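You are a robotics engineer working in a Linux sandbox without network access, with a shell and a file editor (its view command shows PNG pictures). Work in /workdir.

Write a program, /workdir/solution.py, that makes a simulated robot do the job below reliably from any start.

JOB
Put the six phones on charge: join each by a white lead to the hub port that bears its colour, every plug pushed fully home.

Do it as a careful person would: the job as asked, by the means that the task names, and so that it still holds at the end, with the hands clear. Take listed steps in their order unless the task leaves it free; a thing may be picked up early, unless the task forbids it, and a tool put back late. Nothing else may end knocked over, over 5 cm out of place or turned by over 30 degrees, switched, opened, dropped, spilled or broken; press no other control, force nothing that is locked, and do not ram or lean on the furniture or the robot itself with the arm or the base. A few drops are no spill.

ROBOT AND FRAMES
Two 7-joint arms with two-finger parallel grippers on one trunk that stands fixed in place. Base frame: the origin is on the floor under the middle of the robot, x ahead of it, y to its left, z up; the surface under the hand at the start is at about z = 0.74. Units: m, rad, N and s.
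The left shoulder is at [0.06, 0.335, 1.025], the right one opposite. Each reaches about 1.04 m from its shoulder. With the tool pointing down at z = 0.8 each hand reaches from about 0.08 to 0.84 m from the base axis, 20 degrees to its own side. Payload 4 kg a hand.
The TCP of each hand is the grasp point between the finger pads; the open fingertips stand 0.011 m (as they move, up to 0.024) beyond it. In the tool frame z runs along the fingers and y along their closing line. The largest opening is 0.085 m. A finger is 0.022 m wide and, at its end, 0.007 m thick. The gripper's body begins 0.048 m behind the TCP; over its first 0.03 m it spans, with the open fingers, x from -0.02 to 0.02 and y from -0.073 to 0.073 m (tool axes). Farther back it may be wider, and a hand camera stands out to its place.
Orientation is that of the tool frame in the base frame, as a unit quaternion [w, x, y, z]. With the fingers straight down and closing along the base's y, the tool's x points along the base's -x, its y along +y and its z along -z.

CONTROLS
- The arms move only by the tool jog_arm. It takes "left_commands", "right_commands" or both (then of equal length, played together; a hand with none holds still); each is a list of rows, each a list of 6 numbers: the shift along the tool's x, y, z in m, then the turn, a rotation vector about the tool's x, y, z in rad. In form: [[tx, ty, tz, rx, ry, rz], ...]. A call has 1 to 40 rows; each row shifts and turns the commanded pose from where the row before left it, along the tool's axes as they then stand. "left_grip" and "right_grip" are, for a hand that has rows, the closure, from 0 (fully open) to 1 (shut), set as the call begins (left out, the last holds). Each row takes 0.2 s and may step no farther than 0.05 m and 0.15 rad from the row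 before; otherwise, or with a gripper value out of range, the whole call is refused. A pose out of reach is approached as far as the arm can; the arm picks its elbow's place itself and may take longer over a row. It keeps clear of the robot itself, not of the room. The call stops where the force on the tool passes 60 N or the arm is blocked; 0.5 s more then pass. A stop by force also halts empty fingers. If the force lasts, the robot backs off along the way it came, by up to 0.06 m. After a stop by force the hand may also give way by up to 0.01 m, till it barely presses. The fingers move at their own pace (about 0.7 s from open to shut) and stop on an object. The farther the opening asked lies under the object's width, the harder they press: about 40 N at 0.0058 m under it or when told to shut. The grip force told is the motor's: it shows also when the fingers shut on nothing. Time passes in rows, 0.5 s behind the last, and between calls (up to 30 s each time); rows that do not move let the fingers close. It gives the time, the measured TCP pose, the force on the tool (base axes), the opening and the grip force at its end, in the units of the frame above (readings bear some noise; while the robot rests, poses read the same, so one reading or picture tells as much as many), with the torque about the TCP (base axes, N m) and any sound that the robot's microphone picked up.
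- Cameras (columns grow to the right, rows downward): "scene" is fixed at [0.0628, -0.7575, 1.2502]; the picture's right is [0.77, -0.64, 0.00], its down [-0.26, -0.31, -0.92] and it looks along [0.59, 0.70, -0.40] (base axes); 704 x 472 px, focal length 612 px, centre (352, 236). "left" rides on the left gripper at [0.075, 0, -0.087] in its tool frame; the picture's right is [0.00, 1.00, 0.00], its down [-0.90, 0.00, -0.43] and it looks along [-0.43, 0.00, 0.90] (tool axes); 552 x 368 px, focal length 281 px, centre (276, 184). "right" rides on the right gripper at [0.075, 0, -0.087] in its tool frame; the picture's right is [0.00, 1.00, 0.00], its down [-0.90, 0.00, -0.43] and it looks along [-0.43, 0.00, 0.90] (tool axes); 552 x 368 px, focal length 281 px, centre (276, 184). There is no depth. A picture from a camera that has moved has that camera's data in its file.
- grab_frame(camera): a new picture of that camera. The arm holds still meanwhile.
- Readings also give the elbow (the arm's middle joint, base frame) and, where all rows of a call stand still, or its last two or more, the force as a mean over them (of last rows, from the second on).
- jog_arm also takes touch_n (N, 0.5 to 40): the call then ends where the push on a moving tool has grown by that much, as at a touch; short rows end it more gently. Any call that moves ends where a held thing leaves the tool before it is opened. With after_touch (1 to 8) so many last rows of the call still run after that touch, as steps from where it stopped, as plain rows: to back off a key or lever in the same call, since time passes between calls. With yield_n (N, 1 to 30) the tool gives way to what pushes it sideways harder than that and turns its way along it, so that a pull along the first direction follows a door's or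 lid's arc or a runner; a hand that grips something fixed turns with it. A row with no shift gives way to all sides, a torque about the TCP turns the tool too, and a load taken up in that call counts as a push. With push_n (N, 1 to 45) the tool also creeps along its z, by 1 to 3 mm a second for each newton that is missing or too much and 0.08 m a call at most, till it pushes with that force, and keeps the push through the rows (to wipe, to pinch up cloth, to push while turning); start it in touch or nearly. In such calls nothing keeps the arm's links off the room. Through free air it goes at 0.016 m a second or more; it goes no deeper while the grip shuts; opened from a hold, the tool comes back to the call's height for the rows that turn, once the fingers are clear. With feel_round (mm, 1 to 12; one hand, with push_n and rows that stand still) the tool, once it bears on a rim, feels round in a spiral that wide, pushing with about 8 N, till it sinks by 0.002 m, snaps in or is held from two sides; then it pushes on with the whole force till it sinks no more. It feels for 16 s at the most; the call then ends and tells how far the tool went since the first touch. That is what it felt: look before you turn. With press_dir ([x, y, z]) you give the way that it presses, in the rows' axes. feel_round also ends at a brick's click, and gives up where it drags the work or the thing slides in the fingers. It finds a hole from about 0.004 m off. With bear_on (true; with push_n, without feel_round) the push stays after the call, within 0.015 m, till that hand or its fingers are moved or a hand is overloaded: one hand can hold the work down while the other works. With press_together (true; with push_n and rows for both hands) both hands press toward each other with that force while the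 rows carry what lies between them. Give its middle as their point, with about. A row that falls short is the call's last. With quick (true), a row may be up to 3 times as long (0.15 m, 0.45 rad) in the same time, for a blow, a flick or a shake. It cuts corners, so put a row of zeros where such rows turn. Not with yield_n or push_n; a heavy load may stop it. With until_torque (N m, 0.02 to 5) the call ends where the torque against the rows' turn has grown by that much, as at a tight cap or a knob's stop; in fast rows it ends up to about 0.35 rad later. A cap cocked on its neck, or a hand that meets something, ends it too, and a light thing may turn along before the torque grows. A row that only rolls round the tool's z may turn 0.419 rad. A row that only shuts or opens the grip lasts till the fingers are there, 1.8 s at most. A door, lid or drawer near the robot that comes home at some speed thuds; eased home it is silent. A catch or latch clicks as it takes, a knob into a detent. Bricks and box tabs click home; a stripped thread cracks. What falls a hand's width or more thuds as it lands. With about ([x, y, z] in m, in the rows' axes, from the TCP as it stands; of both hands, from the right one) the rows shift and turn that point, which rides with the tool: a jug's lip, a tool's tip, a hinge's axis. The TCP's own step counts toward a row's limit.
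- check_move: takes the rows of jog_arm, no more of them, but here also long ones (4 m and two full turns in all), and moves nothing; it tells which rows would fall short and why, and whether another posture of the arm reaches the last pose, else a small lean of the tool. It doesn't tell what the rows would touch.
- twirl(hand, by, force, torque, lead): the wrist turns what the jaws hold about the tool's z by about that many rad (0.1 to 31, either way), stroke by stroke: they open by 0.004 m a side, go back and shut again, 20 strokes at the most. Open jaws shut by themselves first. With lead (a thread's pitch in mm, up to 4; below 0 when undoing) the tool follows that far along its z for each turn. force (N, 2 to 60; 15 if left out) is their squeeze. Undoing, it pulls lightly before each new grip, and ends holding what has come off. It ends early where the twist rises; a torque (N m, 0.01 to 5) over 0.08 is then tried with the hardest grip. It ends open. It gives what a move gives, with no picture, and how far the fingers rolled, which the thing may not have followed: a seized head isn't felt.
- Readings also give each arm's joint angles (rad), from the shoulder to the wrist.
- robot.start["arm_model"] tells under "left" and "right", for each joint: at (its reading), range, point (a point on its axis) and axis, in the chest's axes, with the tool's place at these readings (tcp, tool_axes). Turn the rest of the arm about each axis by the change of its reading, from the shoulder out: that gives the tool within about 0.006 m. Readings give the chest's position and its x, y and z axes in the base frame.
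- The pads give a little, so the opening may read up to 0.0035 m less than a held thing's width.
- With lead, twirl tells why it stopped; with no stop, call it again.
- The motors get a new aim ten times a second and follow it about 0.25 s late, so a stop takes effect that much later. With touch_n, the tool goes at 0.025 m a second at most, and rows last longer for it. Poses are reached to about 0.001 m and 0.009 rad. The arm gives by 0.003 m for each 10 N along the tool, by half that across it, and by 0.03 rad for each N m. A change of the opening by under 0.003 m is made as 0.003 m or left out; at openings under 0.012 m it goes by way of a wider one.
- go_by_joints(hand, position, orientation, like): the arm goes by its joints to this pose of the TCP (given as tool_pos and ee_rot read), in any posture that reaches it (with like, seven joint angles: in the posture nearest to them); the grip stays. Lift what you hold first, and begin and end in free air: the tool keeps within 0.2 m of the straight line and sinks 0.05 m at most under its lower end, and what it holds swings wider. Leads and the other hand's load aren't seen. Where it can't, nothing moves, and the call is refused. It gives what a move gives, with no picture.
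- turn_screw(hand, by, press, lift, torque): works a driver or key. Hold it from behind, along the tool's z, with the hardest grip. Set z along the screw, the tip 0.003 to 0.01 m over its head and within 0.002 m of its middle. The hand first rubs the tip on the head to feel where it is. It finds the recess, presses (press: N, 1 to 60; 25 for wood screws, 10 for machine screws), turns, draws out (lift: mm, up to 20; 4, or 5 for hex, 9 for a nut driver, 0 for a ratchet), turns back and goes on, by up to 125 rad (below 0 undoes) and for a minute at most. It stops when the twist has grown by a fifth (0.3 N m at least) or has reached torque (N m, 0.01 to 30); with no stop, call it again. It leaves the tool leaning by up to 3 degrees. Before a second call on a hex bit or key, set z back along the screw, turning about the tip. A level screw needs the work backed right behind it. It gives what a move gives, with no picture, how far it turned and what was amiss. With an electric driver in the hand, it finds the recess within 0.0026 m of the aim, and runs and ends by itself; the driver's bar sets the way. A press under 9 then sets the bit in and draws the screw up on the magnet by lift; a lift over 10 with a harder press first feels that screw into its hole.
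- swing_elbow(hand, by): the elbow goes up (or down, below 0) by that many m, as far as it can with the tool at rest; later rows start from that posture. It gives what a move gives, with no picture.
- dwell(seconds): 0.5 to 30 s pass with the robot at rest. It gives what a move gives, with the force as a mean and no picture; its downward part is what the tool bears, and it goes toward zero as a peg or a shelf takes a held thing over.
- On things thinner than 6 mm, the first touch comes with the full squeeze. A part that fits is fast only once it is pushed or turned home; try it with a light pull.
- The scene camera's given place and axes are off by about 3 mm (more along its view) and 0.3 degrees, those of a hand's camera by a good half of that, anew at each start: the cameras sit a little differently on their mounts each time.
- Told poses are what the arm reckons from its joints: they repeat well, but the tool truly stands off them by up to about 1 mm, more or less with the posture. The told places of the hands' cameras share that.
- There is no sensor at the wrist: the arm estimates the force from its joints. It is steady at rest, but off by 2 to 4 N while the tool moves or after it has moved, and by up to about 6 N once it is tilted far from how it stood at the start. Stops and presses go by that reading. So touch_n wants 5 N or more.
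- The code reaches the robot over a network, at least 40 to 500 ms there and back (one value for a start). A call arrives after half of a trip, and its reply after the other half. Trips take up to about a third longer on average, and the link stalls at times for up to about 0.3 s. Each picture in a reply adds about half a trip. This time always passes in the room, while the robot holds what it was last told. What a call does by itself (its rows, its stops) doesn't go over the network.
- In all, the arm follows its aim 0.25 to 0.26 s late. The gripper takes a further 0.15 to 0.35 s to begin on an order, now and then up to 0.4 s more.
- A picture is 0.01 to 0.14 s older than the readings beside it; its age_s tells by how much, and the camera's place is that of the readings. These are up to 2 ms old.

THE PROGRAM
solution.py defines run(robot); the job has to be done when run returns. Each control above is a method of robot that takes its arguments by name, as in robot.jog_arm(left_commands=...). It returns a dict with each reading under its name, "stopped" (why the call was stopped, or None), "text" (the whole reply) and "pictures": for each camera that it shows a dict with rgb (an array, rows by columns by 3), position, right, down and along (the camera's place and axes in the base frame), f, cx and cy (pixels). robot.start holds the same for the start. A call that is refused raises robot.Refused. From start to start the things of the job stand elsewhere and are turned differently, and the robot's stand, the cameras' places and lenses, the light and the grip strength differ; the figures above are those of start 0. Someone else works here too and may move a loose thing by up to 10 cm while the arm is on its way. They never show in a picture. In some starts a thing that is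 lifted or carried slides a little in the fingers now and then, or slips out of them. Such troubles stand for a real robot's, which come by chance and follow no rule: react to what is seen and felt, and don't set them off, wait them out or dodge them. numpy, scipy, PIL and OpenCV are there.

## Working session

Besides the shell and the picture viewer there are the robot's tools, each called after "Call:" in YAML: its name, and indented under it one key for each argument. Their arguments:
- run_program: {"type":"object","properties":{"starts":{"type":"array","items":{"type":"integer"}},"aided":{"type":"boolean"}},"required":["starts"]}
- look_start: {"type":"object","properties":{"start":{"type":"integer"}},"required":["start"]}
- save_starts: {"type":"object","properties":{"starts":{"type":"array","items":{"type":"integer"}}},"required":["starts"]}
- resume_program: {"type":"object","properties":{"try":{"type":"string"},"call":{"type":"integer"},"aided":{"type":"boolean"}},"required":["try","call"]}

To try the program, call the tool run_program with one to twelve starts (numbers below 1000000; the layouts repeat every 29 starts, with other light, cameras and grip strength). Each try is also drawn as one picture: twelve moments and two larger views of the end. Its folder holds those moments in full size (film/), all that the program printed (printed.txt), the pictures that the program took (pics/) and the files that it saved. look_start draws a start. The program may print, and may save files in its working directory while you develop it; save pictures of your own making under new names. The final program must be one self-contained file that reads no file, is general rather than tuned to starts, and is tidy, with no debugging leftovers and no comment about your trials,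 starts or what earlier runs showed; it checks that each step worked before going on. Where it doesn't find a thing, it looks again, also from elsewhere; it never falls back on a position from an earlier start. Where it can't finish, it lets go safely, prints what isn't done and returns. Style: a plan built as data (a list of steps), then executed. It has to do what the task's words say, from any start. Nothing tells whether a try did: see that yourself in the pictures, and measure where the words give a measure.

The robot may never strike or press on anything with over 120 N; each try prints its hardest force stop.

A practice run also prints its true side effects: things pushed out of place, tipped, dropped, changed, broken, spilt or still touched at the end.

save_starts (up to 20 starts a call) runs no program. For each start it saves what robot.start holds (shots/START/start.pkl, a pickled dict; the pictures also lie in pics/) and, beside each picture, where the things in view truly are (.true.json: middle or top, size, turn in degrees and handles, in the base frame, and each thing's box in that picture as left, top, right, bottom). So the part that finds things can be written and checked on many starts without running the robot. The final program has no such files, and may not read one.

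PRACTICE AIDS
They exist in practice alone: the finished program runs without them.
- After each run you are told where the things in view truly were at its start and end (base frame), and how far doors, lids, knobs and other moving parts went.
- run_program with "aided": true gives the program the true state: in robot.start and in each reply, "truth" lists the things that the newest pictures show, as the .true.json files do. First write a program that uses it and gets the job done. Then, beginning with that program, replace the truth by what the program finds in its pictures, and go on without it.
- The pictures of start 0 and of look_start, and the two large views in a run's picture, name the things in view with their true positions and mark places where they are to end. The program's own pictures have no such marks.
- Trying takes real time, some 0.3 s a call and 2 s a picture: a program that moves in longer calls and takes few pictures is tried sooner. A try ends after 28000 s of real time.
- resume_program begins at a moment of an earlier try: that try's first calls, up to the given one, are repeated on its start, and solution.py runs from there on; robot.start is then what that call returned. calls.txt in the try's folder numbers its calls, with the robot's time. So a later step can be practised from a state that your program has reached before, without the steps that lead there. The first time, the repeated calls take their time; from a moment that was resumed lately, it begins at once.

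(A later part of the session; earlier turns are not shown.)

View /workdir/v/m0.png

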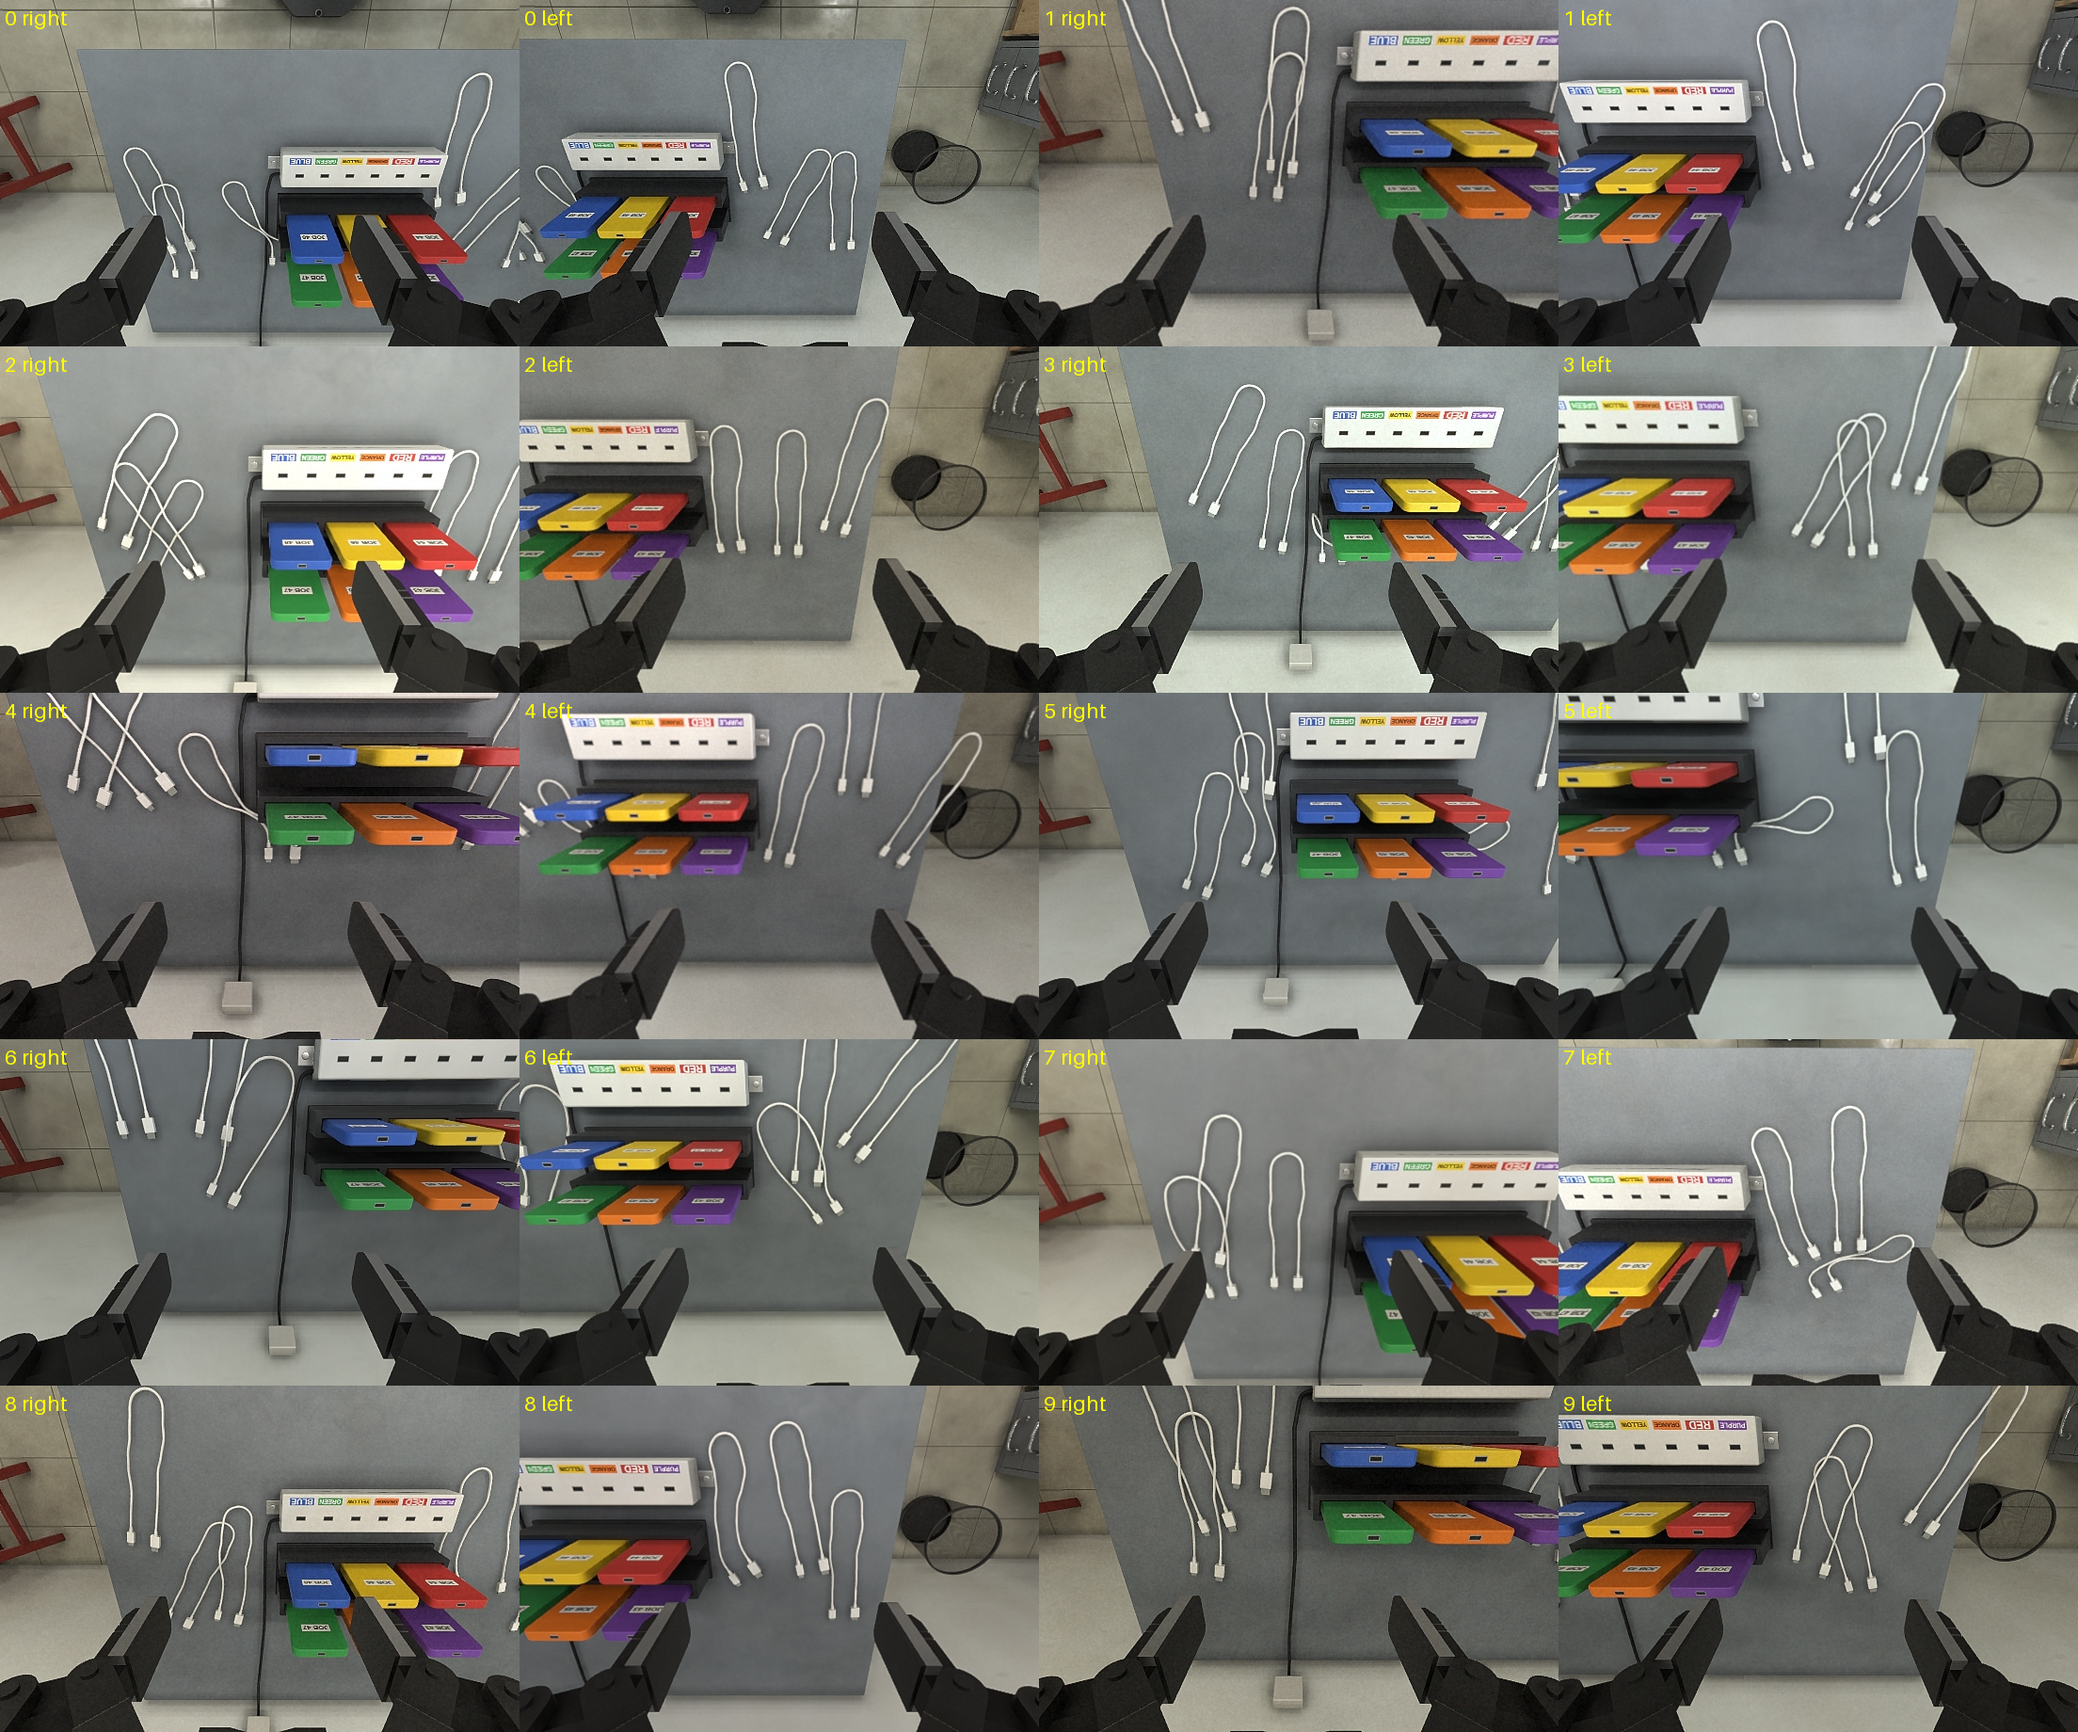

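View /workdir/v/m1.png

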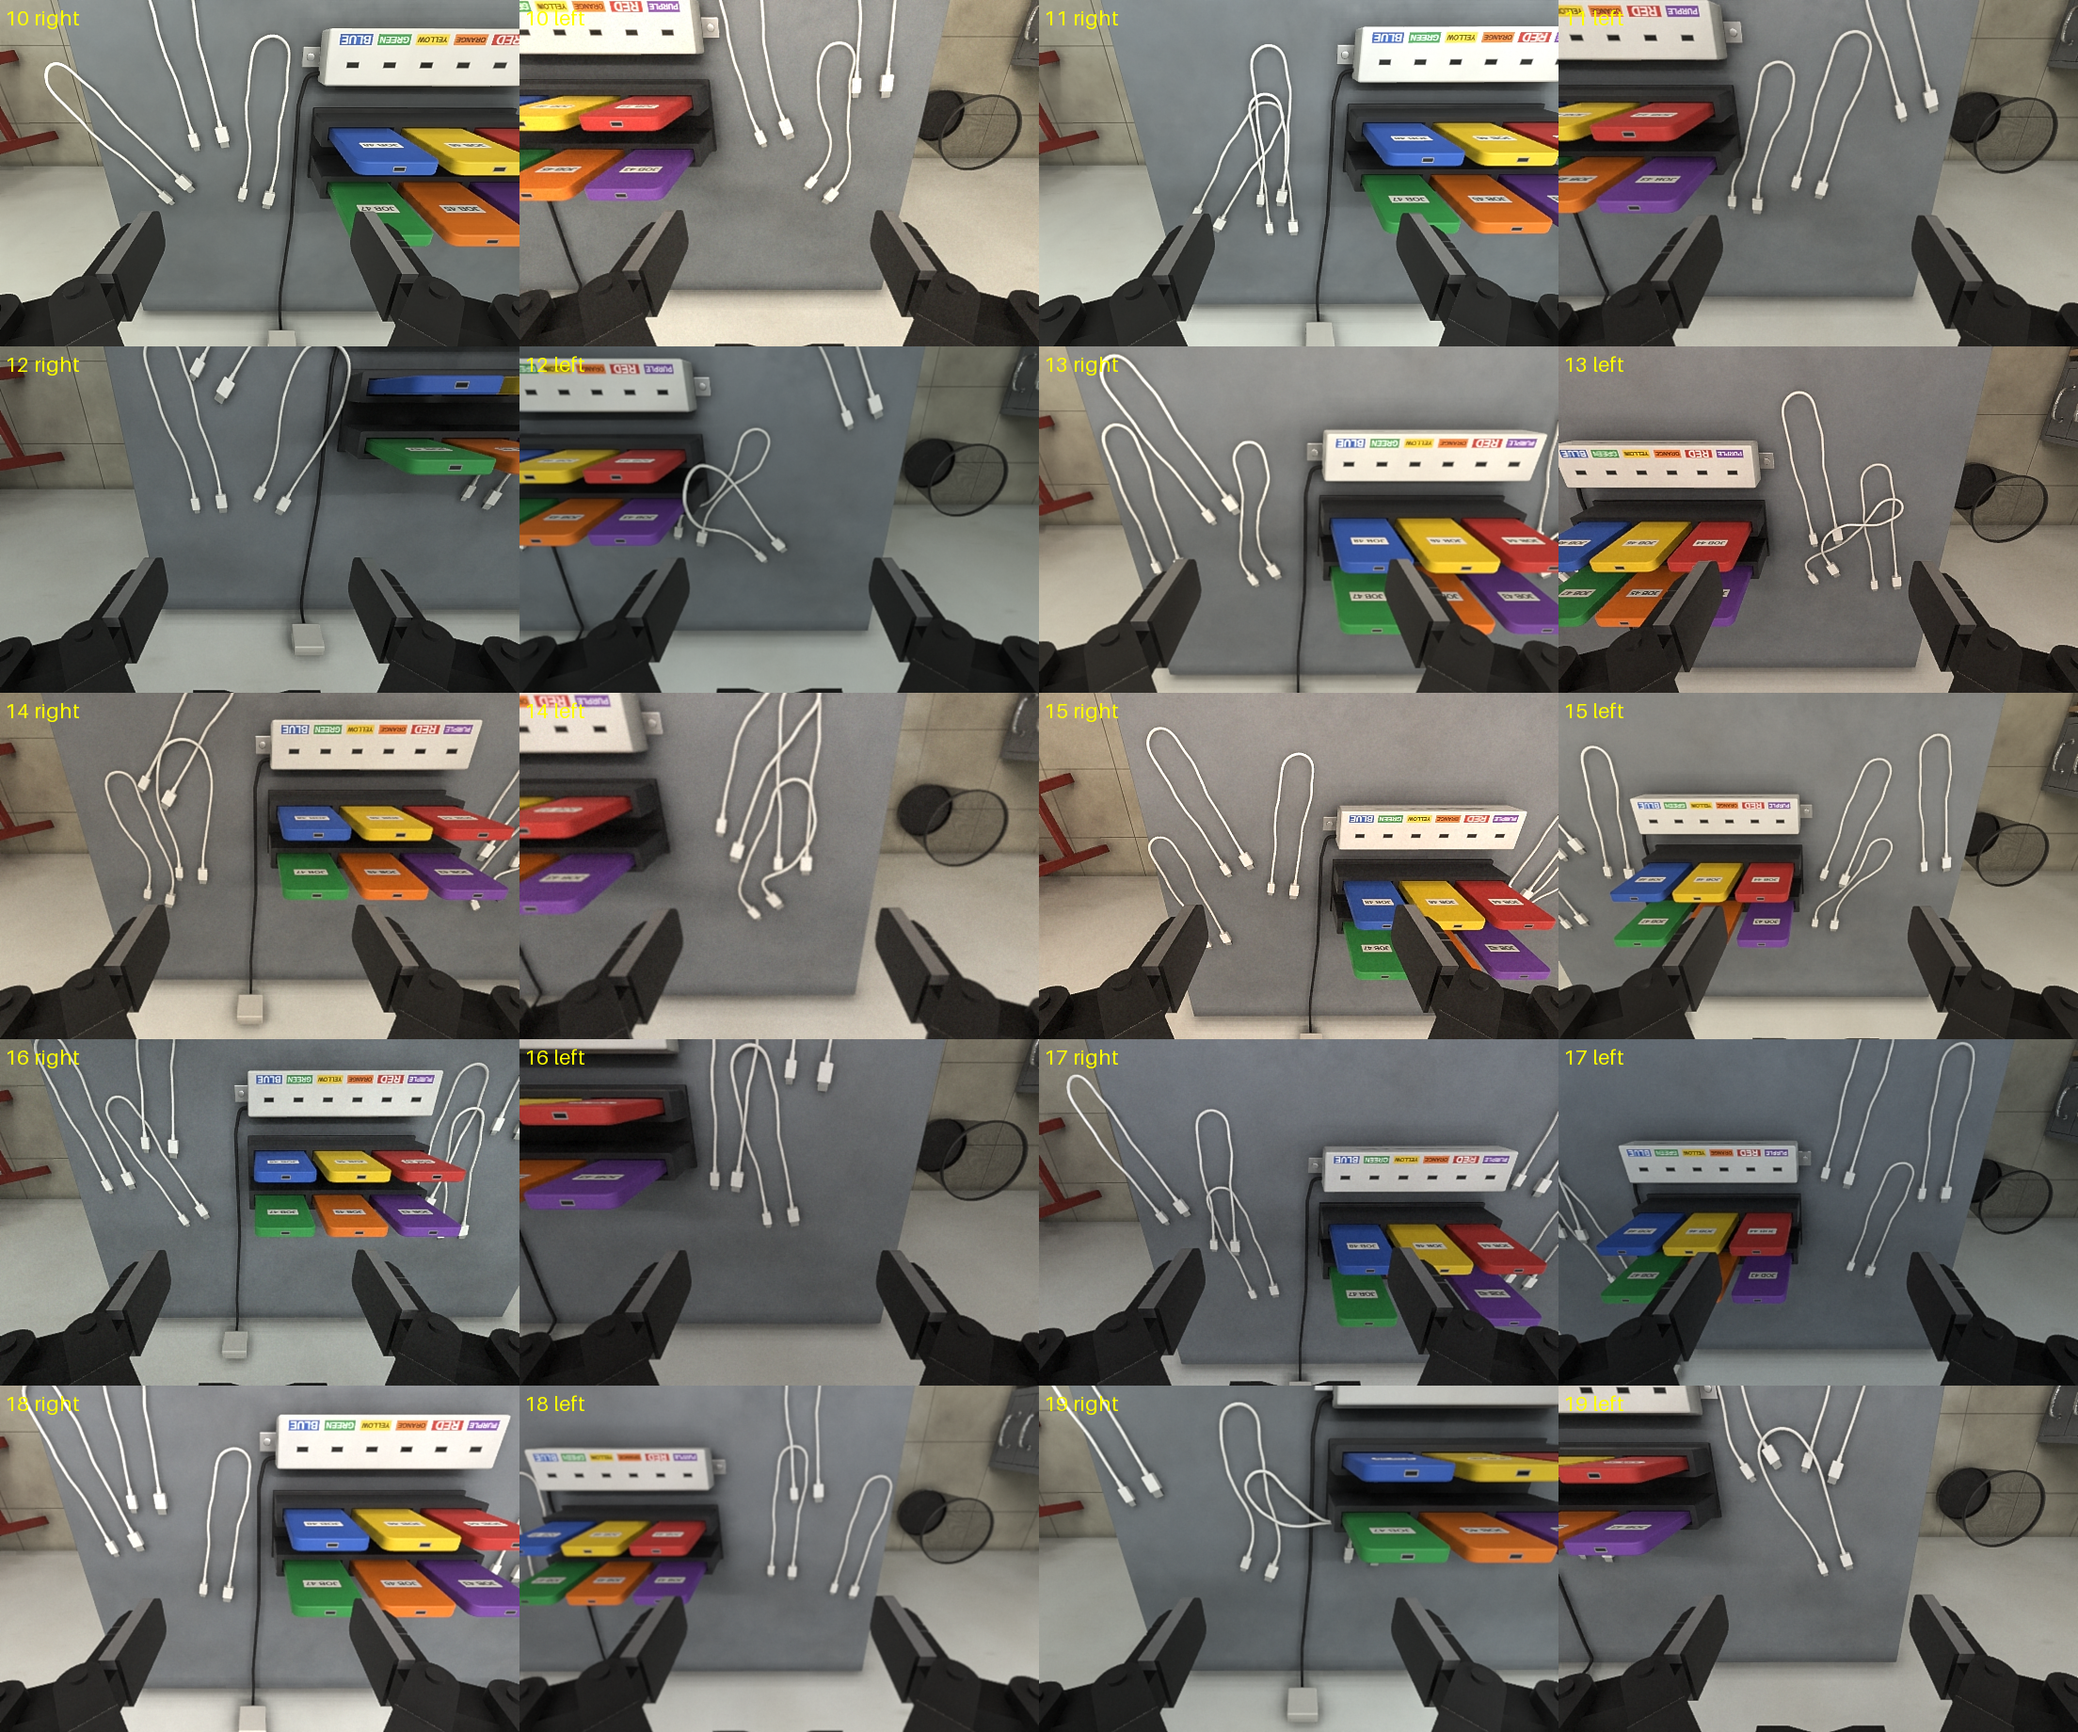

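View /workdir/v/m2.png

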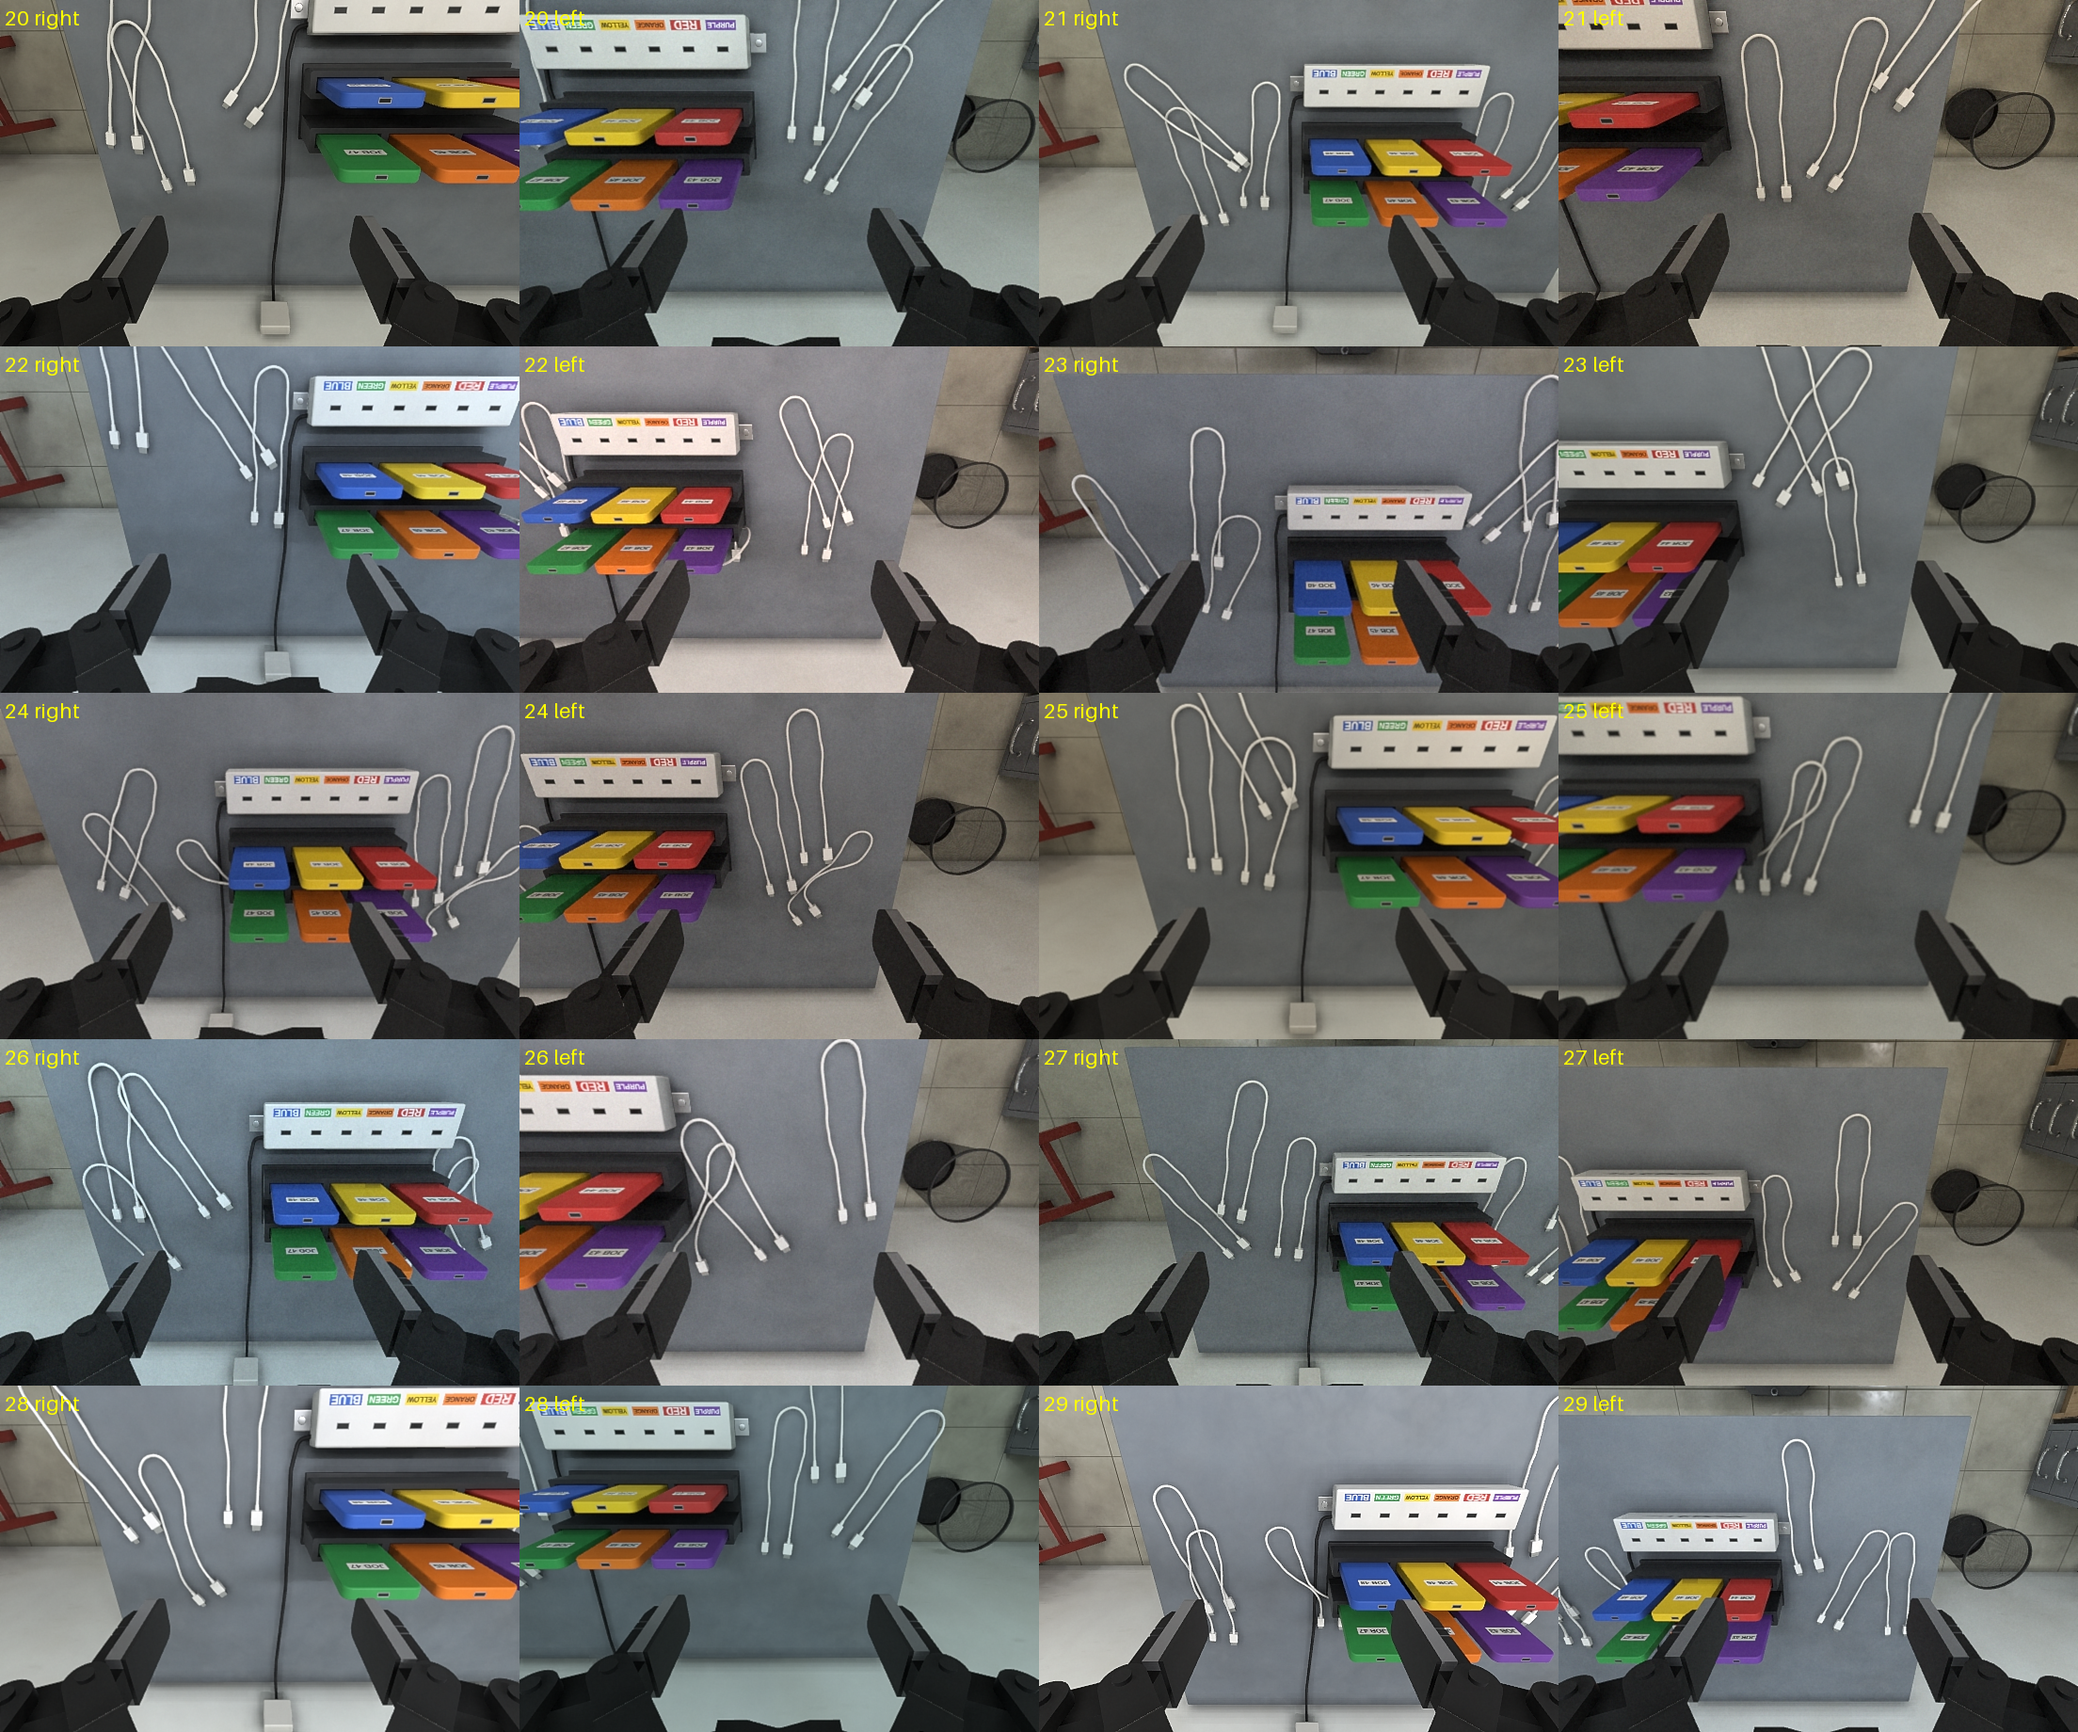

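```bash
cd /workdir; cat > stats.py <<'E'
import json,pickle,numpy as np
for s in list(range(29))+[29,30,31,58,87]:
    d=pickle.load(open(f'shots/{s}/start.pkl','rb'))
    P={}
    names=set()
    for c in ['scene','left','right']:
        for t in json.load(open(f'shots/{s}/pics/000_{c}.true.json'))['things']:
            names.add(t['name'])
            if 'plug' in t['name']:
                P[tuple(t['centre'])]=(t['name'][0],t.get('yaw'),t.get('tilt'))
    out=' '.join(f"{v[0]}({k[0]:.2f},{k[1]:.2f},{k[2]*1000:.0f},{v[1]:.0f}{'' if v[2]==90 else ' t%s'%v[2]})" for k,v in sorted(P.items(),key=lambda kv:kv[0][1]) if v[0]=='l')
    print(s,len(P),out, 'f',[round(d['pictures'][c]['f']) for c in ['scene','left','right']], names-{'white charging lead','large lead plug','small lead plug'} or '')
for s in [0,1,2,3,4,5,29,58]:
    d=pickle.load(open(f'shots/{s}/start.pkl','rb'))
    print(s,d['left_tool_pos'],d['right_tool_pos'],d['chest position'],d['left_ee_rot'],d['pictures']['left']['rgb'].shape,d['pictures']['scene']['rgb'].shape, d['pictures']['left']['position']-d['left_tool_pos'])
E
python3 stats.py
```

```text
0 10 l(0.78,-0.37,744,-94) l(0.74,-0.15,744,-89) l(0.58,0.16,744,-75) l(0.73,0.20,744,-114) l(0.75,0.36,744,-85) f [612, 281, 281] 
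1 10 l(0.63,-0.30,744,-97) l(0.59,-0.27,744,-95 t89) l(0.52,0.18,744,-73) l(0.60,0.31,744,-116) l(0.66,0.31,744,-135) f [648, 281, 281] 
2 10 l(0.70,-0.34,744,-115) l(0.67,-0.25,744,-69) l(0.67,0.20,744,-83) l(0.68,0.31,744,-91) l(0.63,0.40,744,-102) f [505, 281, 281] 
3 10 l(0.65,-0.16,744,-101) l(0.68,-0.03,744,-89) l(0.62,0.30,744,-120) l(0.64,0.40,744,-83) l(0.51,0.47,744,-100) f [502, 281, 281] 
4 10 l(0.49,-0.32,744,-57 t89) l(0.60,-0.13,744,-89) l(0.57,0.14,744,-103) l(0.44,0.27,744,-92) l(0.57,0.36,744,-115) f [509, 281, 281] 
5 10 l(0.59,-0.18,744,-117) l(0.44,-0.17,744,-101) l(0.59,0.10,744,-78) l(0.42,0.32,744,-81) l(0.62,0.41,744,-70) f [493, 281, 281] 
6 10 l(0.47,-0.31,744,-105) l(0.58,-0.30,744,-117) l(0.51,0.20,744,-93) l(0.57,0.24,744,-55) l(0.47,0.28,744,-124) f [542, 281, 281] 
7 10 l(0.73,-0.48,744,-83) l(0.71,-0.37,744,-91) l(0.64,0.09,744,-64) l(0.72,0.13,744,-61) l(0.63,0.17,744,-86) f [447, 281, 281] 
8 10 l(0.70,-0.31,744,-117) l(0.69,-0.21,744,-105) l(0.61,0.21,744,-60) l(0.61,0.33,744,-77) l(0.71,0.40,744,-85) f [473, 281, 281] 
9 10 l(0.64,-0.33,744,-100) l(0.49,-0.25,744,-98) l(0.57,0.18,745,-105 t88) l(0.60,0.26,744,-77) l(0.49,0.35,744,-117) f [648, 281, 281] 
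10 10 l(0.52,-0.31,744,-79) l(0.62,-0.25,744,-103) l(0.55,0.20,744,-68) l(0.66,0.27,744,-125) l(0.48,0.34,744,-87) f [464, 281, 281] 
11 10 l(0.63,-0.28,745,-99 t88) l(0.69,-0.27,744,-87) l(0.67,0.10,744,-98) l(0.64,0.21,744,-106) l(0.49,0.36,744,-67) f [520, 281, 281] 
12 10 l(0.45,-0.45,744,-125) l(0.62,-0.36,744,-117) l(0.60,-0.03,744,-106) l(0.62,0.10,744,-51) l(0.39,0.24,744,-64) f [603, 281, 281] 
13 10 l(0.59,-0.27,744,-60) l(0.71,-0.21,744,-62) l(0.71,0.25,744,-59) l(0.64,0.26,744,-78) l(0.74,0.37,744,-79) f [474, 281, 281] 
14 10 l(0.49,-0.39,744,-125) l(0.62,-0.35,744,-95) l(0.58,0.14,744,-109) l(0.67,0.19,744,-54) l(0.60,0.24,744,-91) f [578, 281, 281] 
15 10 l(0.53,-0.29,744,-65) l(0.59,-0.20,744,-97) l(0.71,0.20,744,-97) l(0.60,0.22,744,-109) l(0.56,0.41,744,-79) f [473, 281, 281] 
16 10 l(0.45,-0.31,744,-97) l(0.56,-0.28,744,-62) l(0.55,0.14,745,-101 t88) l(0.61,0.23,744,-80) l(0.41,0.26,744,-97) f [648, 281, 281] 
17 10 l(0.61,-0.29,744,-92) l(0.71,-0.22,744,-80) l(0.50,0.22,744,-104) l(0.70,0.28,744,-105) l(0.53,0.40,744,-89) f [648, 281, 281] 
18 10 l(0.49,-0.40,744,-89) l(0.65,-0.31,744,-100) l(0.61,0.17,744,-95) l(0.45,0.21,744,-86) l(0.66,0.30,744,-100) f [536, 281, 281] 
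19 10 l(0.62,-0.27,744,-112) l(0.59,-0.11,744,-93) l(0.44,0.17,744,-60) l(0.46,0.26,744,-108) l(0.61,0.28,744,-69) f [526, 281, 281] 
20 10 l(0.59,-0.36,744,-86) l(0.50,-0.25,744,-128) l(0.49,0.19,744,-93) l(0.58,0.21,744,-115) l(0.43,0.25,744,-122 t89) f [582, 281, 281] 
21 10 l(0.55,-0.25,744,-47) l(0.64,-0.21,744,-91) l(0.66,0.22,744,-89) l(0.64,0.30,744,-122) l(0.51,0.39,744,-123) f [452, 281, 281] 
22 10 l(0.49,-0.24,745,-58 t88) l(0.60,-0.22,744,-92) l(0.65,0.07,744,-91 t91) l(0.65,0.25,744,-96) l(0.56,0.28,745,-66 t88) f [552, 281, 281] 
23 10 l(0.75,-0.31,744,-112) l(0.63,-0.31,744,-98) l(0.57,0.17,744,-124) l(0.54,0.26,745,-71 t88) l(0.73,0.30,744,-81) f [525, 281, 281] 
24 10 l(0.65,-0.34,744,-62) l(0.67,-0.18,744,-116) l(0.61,0.15,744,-78) l(0.67,0.20,744,-54) l(0.55,0.21,744,-81) f [474, 281, 281] 
25 10 l(0.58,-0.38,744,-101) l(0.44,-0.34,744,-63) l(0.60,-0.02,744,-93) l(0.60,0.06,744,-109) l(0.49,0.26,744,-98) f [551, 281, 281] 
26 10 l(0.67,-0.30,744,-63) l(0.54,-0.20,744,-56) l(0.67,0.14,744,-78) l(0.62,0.28,744,-57) l(0.56,0.41,744,-77) f [648, 281, 281] 
27 10 l(0.60,-0.40,744,-105) l(0.69,-0.29,744,-97) l(0.71,0.11,744,-64) l(0.62,0.23,744,-91) l(0.76,0.23,744,-119) f [648, 281, 281] 
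28 10 l(0.61,-0.37,744,-56) l(0.49,-0.30,744,-93) l(0.57,0.12,744,-96) l(0.43,0.20,744,-86) l(0.55,0.24,744,-121) f [643, 281, 281] 
29 10 l(0.78,-0.37,744,-94) l(0.74,-0.15,744,-89) l(0.58,0.16,744,-75) l(0.73,0.20,744,-114) l(0.75,0.36,744,-85) f [648, 281, 281] 
30 10 l(0.63,-0.30,744,-97) l(0.59,-0.27,744,-95 t89) l(0.52,0.18,744,-73) l(0.60,0.31,744,-116) l(0.66,0.31,744,-135) f [567, 281, 281] 
31 10 l(0.70,-0.34,744,-115) l(0.67,-0.25,744,-69) l(0.67,0.20,744,-83) l(0.68,0.31,744,-91) l(0.63,0.40,744,-102) f [539, 281, 281] 
58 10 l(0.78,-0.37,744,-94) l(0.74,-0.15,744,-89) l(0.58,0.16,744,-75) l(0.73,0.20,744,-114) l(0.75,0.36,744,-85) f [516, 281, 281] 
87 10 l(0.78,-0.37,744,-94) l(0.74,-0.15,744,-89) l(0.58,0.16,744,-75) l(0.73,0.20,744,-114) l(0.75,0.36,744,-85) f [648, 281, 281] 
0 [0.4172, 0.1933, 1.1294] [0.4029, -0.2216, 1.0943] [-0.0, 0.0, 1.0248] [0.0, 0.0, 1.0, 0.0] (368, 552, 3) (472, 704, 3) [-0.0743  0.0008  0.0876]
1 [0.4146, 0.1991, 1.1017] [0.477, -0.2607, 1.0661] [-0.0001, 0.0, 1.0248] [0.0, -0.001, 1.0, 0.0] (368, 552, 3) (472, 704, 3) [-0.0756  0.0003  0.0877]
2 [0.4689, 0.2743, 1.1117] [0.4385, -0.1395, 1.0732] [-0.0, -0.0001, 1.0249] [0.0, 0.0, 1.0, 0.0] (368, 552, 3) (472, 704, 3) [-0.0742  0.0003  0.0875]
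3 [0.4546, 0.2983, 1.0786] [0.4419, -0.1261, 1.127] [0.0001, 0.0001, 1.0249] [0.002, -0.002, 1.0, -0.001] (368, 552, 3) (472, 704, 3) [-0.0752  0.001   0.0872]
4 [0.4429, 0.124, 1.1221] [0.5109, -0.1835, 1.0409] [-0.0001, 0.0, 1.0248] [0.0, 0.0, 1.0, 0.0] (368, 552, 3) (472, 704, 3) [-0.0755 -0.0008  0.0875]
5 [0.4916, 0.2315, 1.0666] [0.4429, -0.1239, 1.1058] [0.0001, 0.0, 1.0248] [0.001, 0.0, 1.0, -0.002] (368, 552, 3) (472, 704, 3) [-0.075  -0.0005  0.0874]
29 [0.4314, 0.1579, 1.1192] [0.4892, -0.2374, 1.069] [-0.0, 0.0002, 1.0248] [-0.001, 0.0, 1.0, 0.0] (368, 552, 3) (472, 704, 3) [-0.0758  0.0006  0.0876]
58 [0.4341, 0.1517, 1.1199] [0.4157, -0.1968, 1.117] [-0.0001, 0.0002, 1.0249] [0.001, 0.001, 1.0, 0.0] (368, 552, 3) (472, 704, 3) [-0.076   0.0007  0.0879]
```

```bash
cd /workdir; cat > geo.py <<'E'
import numpy as np, json, pickle
def ray(c,u,v):
    d=np.array(c['along'])+np.array(c['right'])*(u-c['cx'])/c['f']+np.array(c['down'])*(v-c['cy'])/c['f']
    return np.array(c['position'],float),d/np.linalg.norm(d)
def tri(rs):
    A=np.zeros((3,3));b=np.zeros(3)
    for o,d in rs:
        M=np.eye(3)-np.outer(d,d);A+=M;b+=M@o
    return np.linalg.solve(A,b)
def onz(c,u,v,z):
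    o,d=ray(c,u,v);return o+d*(z-o[2])/d[2]
def proj(c,P):
    q=np.asarray(P)-np.array(c['position'])
    z=q@np.array(c['along'])
    return np.stack([c['cx']+c['f']*(q@np.array(c['right']))/z,c['cy']+c['f']*(q@np.array(c['down']))/z],-1)
E
python3 - <<'E'
from geo import *
d=pickle.load(open('shots/0/start.pkl','rb'))['pictures']
L,S=d['left'],d['scene']
def l(x,y): return ray(L,x/3,40+y/3)
def s(x,y): return ray(S,180+x/4,150+y/4)
np.set_printoptions(precision=4,suppress=True)
print('port blue',tri([l(205,387),s(579,690)]))
print('port purple',tri([l(582,387),s(272,487)]))
print('blue ph',tri([l(134,630),s(712,328)]))
print('yellow ph',tri([l(319,630),s(568,260)]))
print('green ph',tri([l(147,762),s(843,231)]))
print('hub corner',tri([l(134,325),s(551,766)]),tri([l(170,422),s(680,703)]),tri([l(628,325),s(163,493)]))
print('table',onz(L,1200/3,40+5/3,.74),onz(L,1073/3,40+882/3,.74))
R=d['right']
print(onz(R,82,52,.74),onz(R,162,352,.74),onz(L,411,43,.74))
E
```

```text
port blue [ 0.5211 -0.1517  0.7822]
port purple [0.5207 0.0581 0.7825]
blue ph [ 0.5984 -0.1337  0.8967]
yellow ph [ 0.5989 -0.0465  0.8966]
green ph [ 0.6619 -0.1344  0.9182]
hub corner [ 0.4862 -0.181   0.7794] [ 0.544  -0.1802  0.7806] [0.4853 0.0868 0.7801]
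table [0.3315 0.3823 0.74  ] [0.9894 0.4004 0.74  ]
[ 0.3314 -0.4956  0.74  ] [ 0.992  -0.4979  0.74  ] [0.3333 0.3994 0.74  ]
```

```bash
cd /workdir; cat > lib0.py <<'E'
import numpy as np, cv2, pickle, time
from scipy.spatial.transform import Rotation as Rot
np.set_printoptions(precision=4,suppress=True,linewidth=160)
def q2R(q): return Rot.from_quat([q[1],q[2],q[3],q[0]]).as_matrix()
def R2q(R):
    q=Rot.from_matrix(R).as_quat(); return [float(q[3]),float(q[0]),float(q[1]),float(q[2])]
def rot(v): return Rot.from_rotvec(v).as_matrix()
DOWN=np.diag([-1.,1,-1])
def rz(a): return rot([0,0,np.radians(a)])
def ry(a): return rot([0,np.radians(a),0])
def rx(a): return rot([np.radians(a),0,0])
class B:
    def __init__(s,robot):
        s.r=robot; s.st=dict(robot.start); s.n=0; s.log=[]
    def up(s,rep):
        s.st.update(rep); s.rep=rep; return rep
    def pose(s,h): return np.array(s.st[h+'_tool_pos']),q2R(s.st[h+'_ee_rot'])
    def rows(s,p0,R0,p1,R1,step=.04,ang=.14,n=None):
        rv=Rot.from_matrix(R0.T@R1).as_rotvec()
        if n is None: n=int(max(1,np.ceil(np.linalg.norm(p1-p0)/step),np.ceil(np.linalg.norm(rv)/ang)))
        out=[]
        for i in range(n):
            Ri=R0@rot(rv*i/n)
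            out.append([float(x) for x in np.r_[Ri.T@(p1-p0)/n,rv/n]])
        return out
    def move(s,h,p,R=None,grip=None,step=.04,**kw):
        p0,R0=s.pose(h)
        if R is None: R=R0
        p=np.array(p,float)
        rows=s.rows(p0,R0,p,R,step)
        for i in range(0,len(rows),40):
            a={h+'_commands':rows[i:i+40]}
            if grip is not None: a[h+'_grip']=grip
            rep=s.up(s.r.jog_arm(**a,**kw))
        p1,R1=s.pose(h)
        print('move',h,p,'err mm',(p1-p)*1e3,'deg',np.degrees(Rot.from_matrix(R1@R.T).as_rotvec()).round(2),'F',s.st[h+'_ft_force'],'w',s.st[h+'_width'],rep['stopped'],'t',s.st['t'])
        return rep
    def grip(s,h,g):
        rep=s.up(s.r.jog_arm(**{h+'_commands':[[0]*6],h+'_grip':g}))
        print('grip',h,g,s.st[h+'_width'],s.st[h+'_grasp_force'],s.st[h+'_ft_force'],'t',s.st['t'])
        return rep
    def pic(s,cam,name=None):
        rep=s.r.grab_frame(camera=cam)
        p=rep['pictures'][cam]
        if name:
            d=dict(p); d['st']={k:v for k,v in s.st.items() if k not in('pictures','text','arm_model')}
            pickle.dump(d,open(name+'.pkl','wb'))
        return p
E
cat lib0.py > solution.py; cat >> solution.py <<'E'
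def run(robot):
    b=B(robot)
    import os; print(os.getcwd(), os.listdir('.'))
    t=time.time()
    rep=b.move('left',[0.45,0.35,1.05],DOWN)
    print(rep.keys()); print(rep['text']); print(rep['pictures'].keys())
    b.move('right',[0.50,-0.10,0.95],DOWN)
    rep=robot.grab_frame(camera='right'); print(rep.keys(),rep['text'])
    b.pic('right','a0')
    b.move('right',[0.53,-0.11,0.95],ry(15)@DOWN)
    b.move('right',[0.49,-0.11,0.83],ry(25)@DOWN) if False else None
    b.move('right',[0.50,-0.11,0.92],DOWN)
    b.move('right',[0.50,-0.11,0.815],DOWN)
    b.pic('right','a1')
    b.move('right',[0.53,-0.11,0.815],DOWN)
    b.pic('right','a2')
    b.move('right',[0.50,-0.11,0.96],DOWN)
    b.move('right',[0.61,-0.134,0.96],DOWN)
    b.pic('right','a3')
    b.move('right',[0.61,-0.134,0.935],DOWN)
    b.pic('right','a4')
    b.move('right',[0.66,-0.09,1.0],DOWN)
    b.pic('right','a5')
    b.move('left',[0.75,0.335,0.85],DOWN)
    b.pic('left','a6')
    b.move('left',[0.745,0.335,0.775],DOWN)
    b.pic('left','a7')
    b.move('left',[0.745,0.335,0.85],DOWN)
    b.move('left',[0.76,0.335,0.80],rz(90)@DOWN)
    b.pic('left','a8')
    b.move('left',[0.76,0.335,0.775],rz(170)@DOWN)
    b.pic('left','a9')
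    for g in [0.3,0.5,0.7,0.8,0.9,1.0]:
        b.move('left',[0.7,0.335,0.9],rz(170)@DOWN) if g==0.3 else None
        b.grip('left',g)
    b.pic('left','a10')
    print('real',time.time()-t)
E
```

```text
(no output)
```

Call:
run_program:
  starts: [0]
  aided: true

```text
start 0: the program ran to its end; ended at 33 s after 34 calls; force stops 0; side effects: none; picture: runs/003_start0/film.png
truly, at the start (base frame, m): white charging lead middle [0.623, 0.325, 0.742]; large lead plug middle [0.748, 0.356, 0.744], turned -85.0 degrees; small lead plug middle [0.751, 0.314, 0.743], turned -85.0 degrees; white charging lead middle [0.611, 0.237, 0.742]; large lead plug middle [0.735, 0.205, 0.744], turned -114.0 degrees; small lead plug middle [0.718, 0.167, 0.743], turned -114.0 degrees; white charging lead middle [0.465, 0.127, 0.742]; large lead plug middle [0.585, 0.161, 0.744], turned -75.0 degrees; small lead plug middle [0.596, 0.12, 0.743], turned -75.0 degrees; white charging lead middle [0.64, -0.23, 0.744]; large lead plug middle [0.744, -0.152, 0.744], turned -89.0 degrees; small lead plug middle [0.744, -0.194, 0.743], turned -89.0 degrees; white charging lead middle [0.658, -0.397, 0.745]; large lead plug middle [0.784, -0.367, 0.744], turned -94.0 degrees; small lead plug middle [0.781, -0.409, 0.743], turned -94.0 degrees; white charging lead middle [0.585, -0.422, 0.742]
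truly, at the end (base frame, m): white charging lead middle [0.623, 0.325, 0.742]; large lead plug middle [0.748, 0.356, 0.744], turned -85.0 degrees; small lead plug middle [0.751, 0.314, 0.743], turned -85.0 degrees; white charging lead middle [0.611, 0.237, 0.742]; large lead plug middle [0.735, 0.205, 0.744], turned -114.0 degrees; small lead plug middle [0.718, 0.167, 0.743], turned -114.0 degrees; white charging lead middle [0.465, 0.127, 0.742]; large lead plug middle [0.585, 0.161, 0.744], turned -75.0 degrees; small lead plug middle [0.596, 0.12, 0.743], turned -75.0 degrees; white charging lead middle [0.64, -0.23, 0.744]; large lead plug middle [0.744, -0.152, 0.744], turned -89.0 degrees; small lead plug middle [0.744, -0.194, 0.743], turned -89.0 degrees; white charging lead middle [0.658, -0.397, 0.745]; large lead plug middle [0.784, -0.367, 0.744], turned -94.0 degrees; small lead plug middle [0.781, -0.409, 0.743], turned -94.0 degrees; white charging lead middle [0.585, -0.422, 0.742]
1, 0.1, 0.02]
right_width: 0.0853
right_grasp_force: 0.0
right_joint angles: [-0.663, 0.335, -1.312, 1.557, 0.325, 1.497, 2.482]
right_elbow: [0.1589, -0.4201, 1.4241]
left joints allow a turn about the tool's z of: [0.0, -6.283]
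chest position: [-0.0, 0.0, 1.0248]
chest axes: [[1.0, 0.0, 0.0], [0.0, 1.0, 0.0], [0.0, 0.0, 1.0]]
dict_keys([])
move right [ 0.5  -0.1   0.95] err mm [ 0.4 -1.6  0.2] deg [ 0.11 -0.11  0.  ] F [-1.2, 0.6, -0.2] w 0.0853 None t 4.1
dict_keys(['stopped', 'text', 'taken', 'truth', 'pictures']) taken
move right [ 0.53 -0.11  0.95] err mm [0.4 1.  0.1] deg [-0.16  0.06 -0.33] F [0.4, -1.9, -2.3] w 0.0853 None t 6.0
move right [ 0.5  -0.11  0.92] err mm [-0.3  0.2  0.5] deg [0.   0.23 0.46] F [1.4, 1.3, 0.0] w 0.0853 None t 7.1
move right [ 0.5   -0.11   0.815] err mm [-0.4  0.  -0.8] deg [-0.11  0.11 -0.11] F [0.6, 0.1, -1.3] w 0.0853 None t 8.2
move right [ 0.53  -0.11   0.815] err mm [ 0.2 -0.5 -0.2] deg [ 0.    0.   -0.11] F [-0.6, -0.3, -1.0] w 0.0853 None t 9.0
move right [ 0.5  -0.11  0.96] err mm [-0.9 -0.3  0.5] deg [ 0.23 -0.46 -0.11] F [0.3, -0.5, -0.7] w 0.0853 None t 10.5
move right [ 0.61  -0.134  0.96 ] err mm [ 0.1  0.1 -1. ] deg [0.11 0.34 0.11] F [-0.9, -1.2, -0.3] w 0.0853 None t 11.6
move right [ 0.61  -0.134  0.935] err mm [-0.1  0.8  1. ] deg [-0.34 -0.34  0.11] F [-0.3, -0.2, -0.5] w 0.0853 None t 12.4
move right [ 0.66 -0.09  1.  ] err mm [ 0.3 -0.7 -0.8] deg [0.   0.23 0.  ] F [0.7, 0.1, 0.2] w 0.0853 None t 13.7
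move left [0.75  0.335 0.85 ] err mm [ 0.3  1.1 -0.9] deg [0.   0.23 0.  ] F [-0.7, 0.5, -0.4] w 0.0853 None t 16.3
move left [0.745 0.335 0.775] err mm [-0.4 -0.6  0.9] deg [0. 0. 0.] F [-0.4, -0.1, -0.5] w 0.0853 None t 17.5
move left [0.745 0.335 0.85 ] err mm [ 0.1 -0.1  0.2] deg [ 0.   -0.34  0.  ] F [-0.7, 0.2, -0.4] w 0.0853 None t 18.7
move left [0.76  0.335 0.8  ] err mm [ 0.2  0.3 -0.6] deg [ 0.    0.32 -0.08] F [-0.5, -0.6, 1.5] w 0.0853 None t 21.6
move left [0.76  0.335 0.775] err mm [ 0.7 -0.4  0.8] deg [-0.13 -0.22  0.24] F [-0.4, 1.1, -0.4] w 0.0853 None t 24.3
move left [0.7   0.335 0.9  ] err mm [-0.7  0.6 -1.3] deg [-0.13 -0.22  0.13] F [0.2, 0.8, -0.3] w 0.0853 None t 25.7
grip left 0.3 0.0592 0.0 [0.7, 1.4, -0.6] t 27.0
grip left 0.5 0.0423 0.0 [0.7, 1.4, -0.5] t 28.2
grip left 0.7 0.0252 0.1 [0.7, 1.5, -0.5] t 29.3
grip left 0.8 0.0172 0.0 [0.7, 1.4, -0.4] t 30.3
grip left 0.9 0.0084 0.0 [0.6, 1.5, -0.5] t 31.4
grip left 1.0 0.0 32.4 [0.7, 1.5, -0.4] t 32.6
real 27.4240939617157
```

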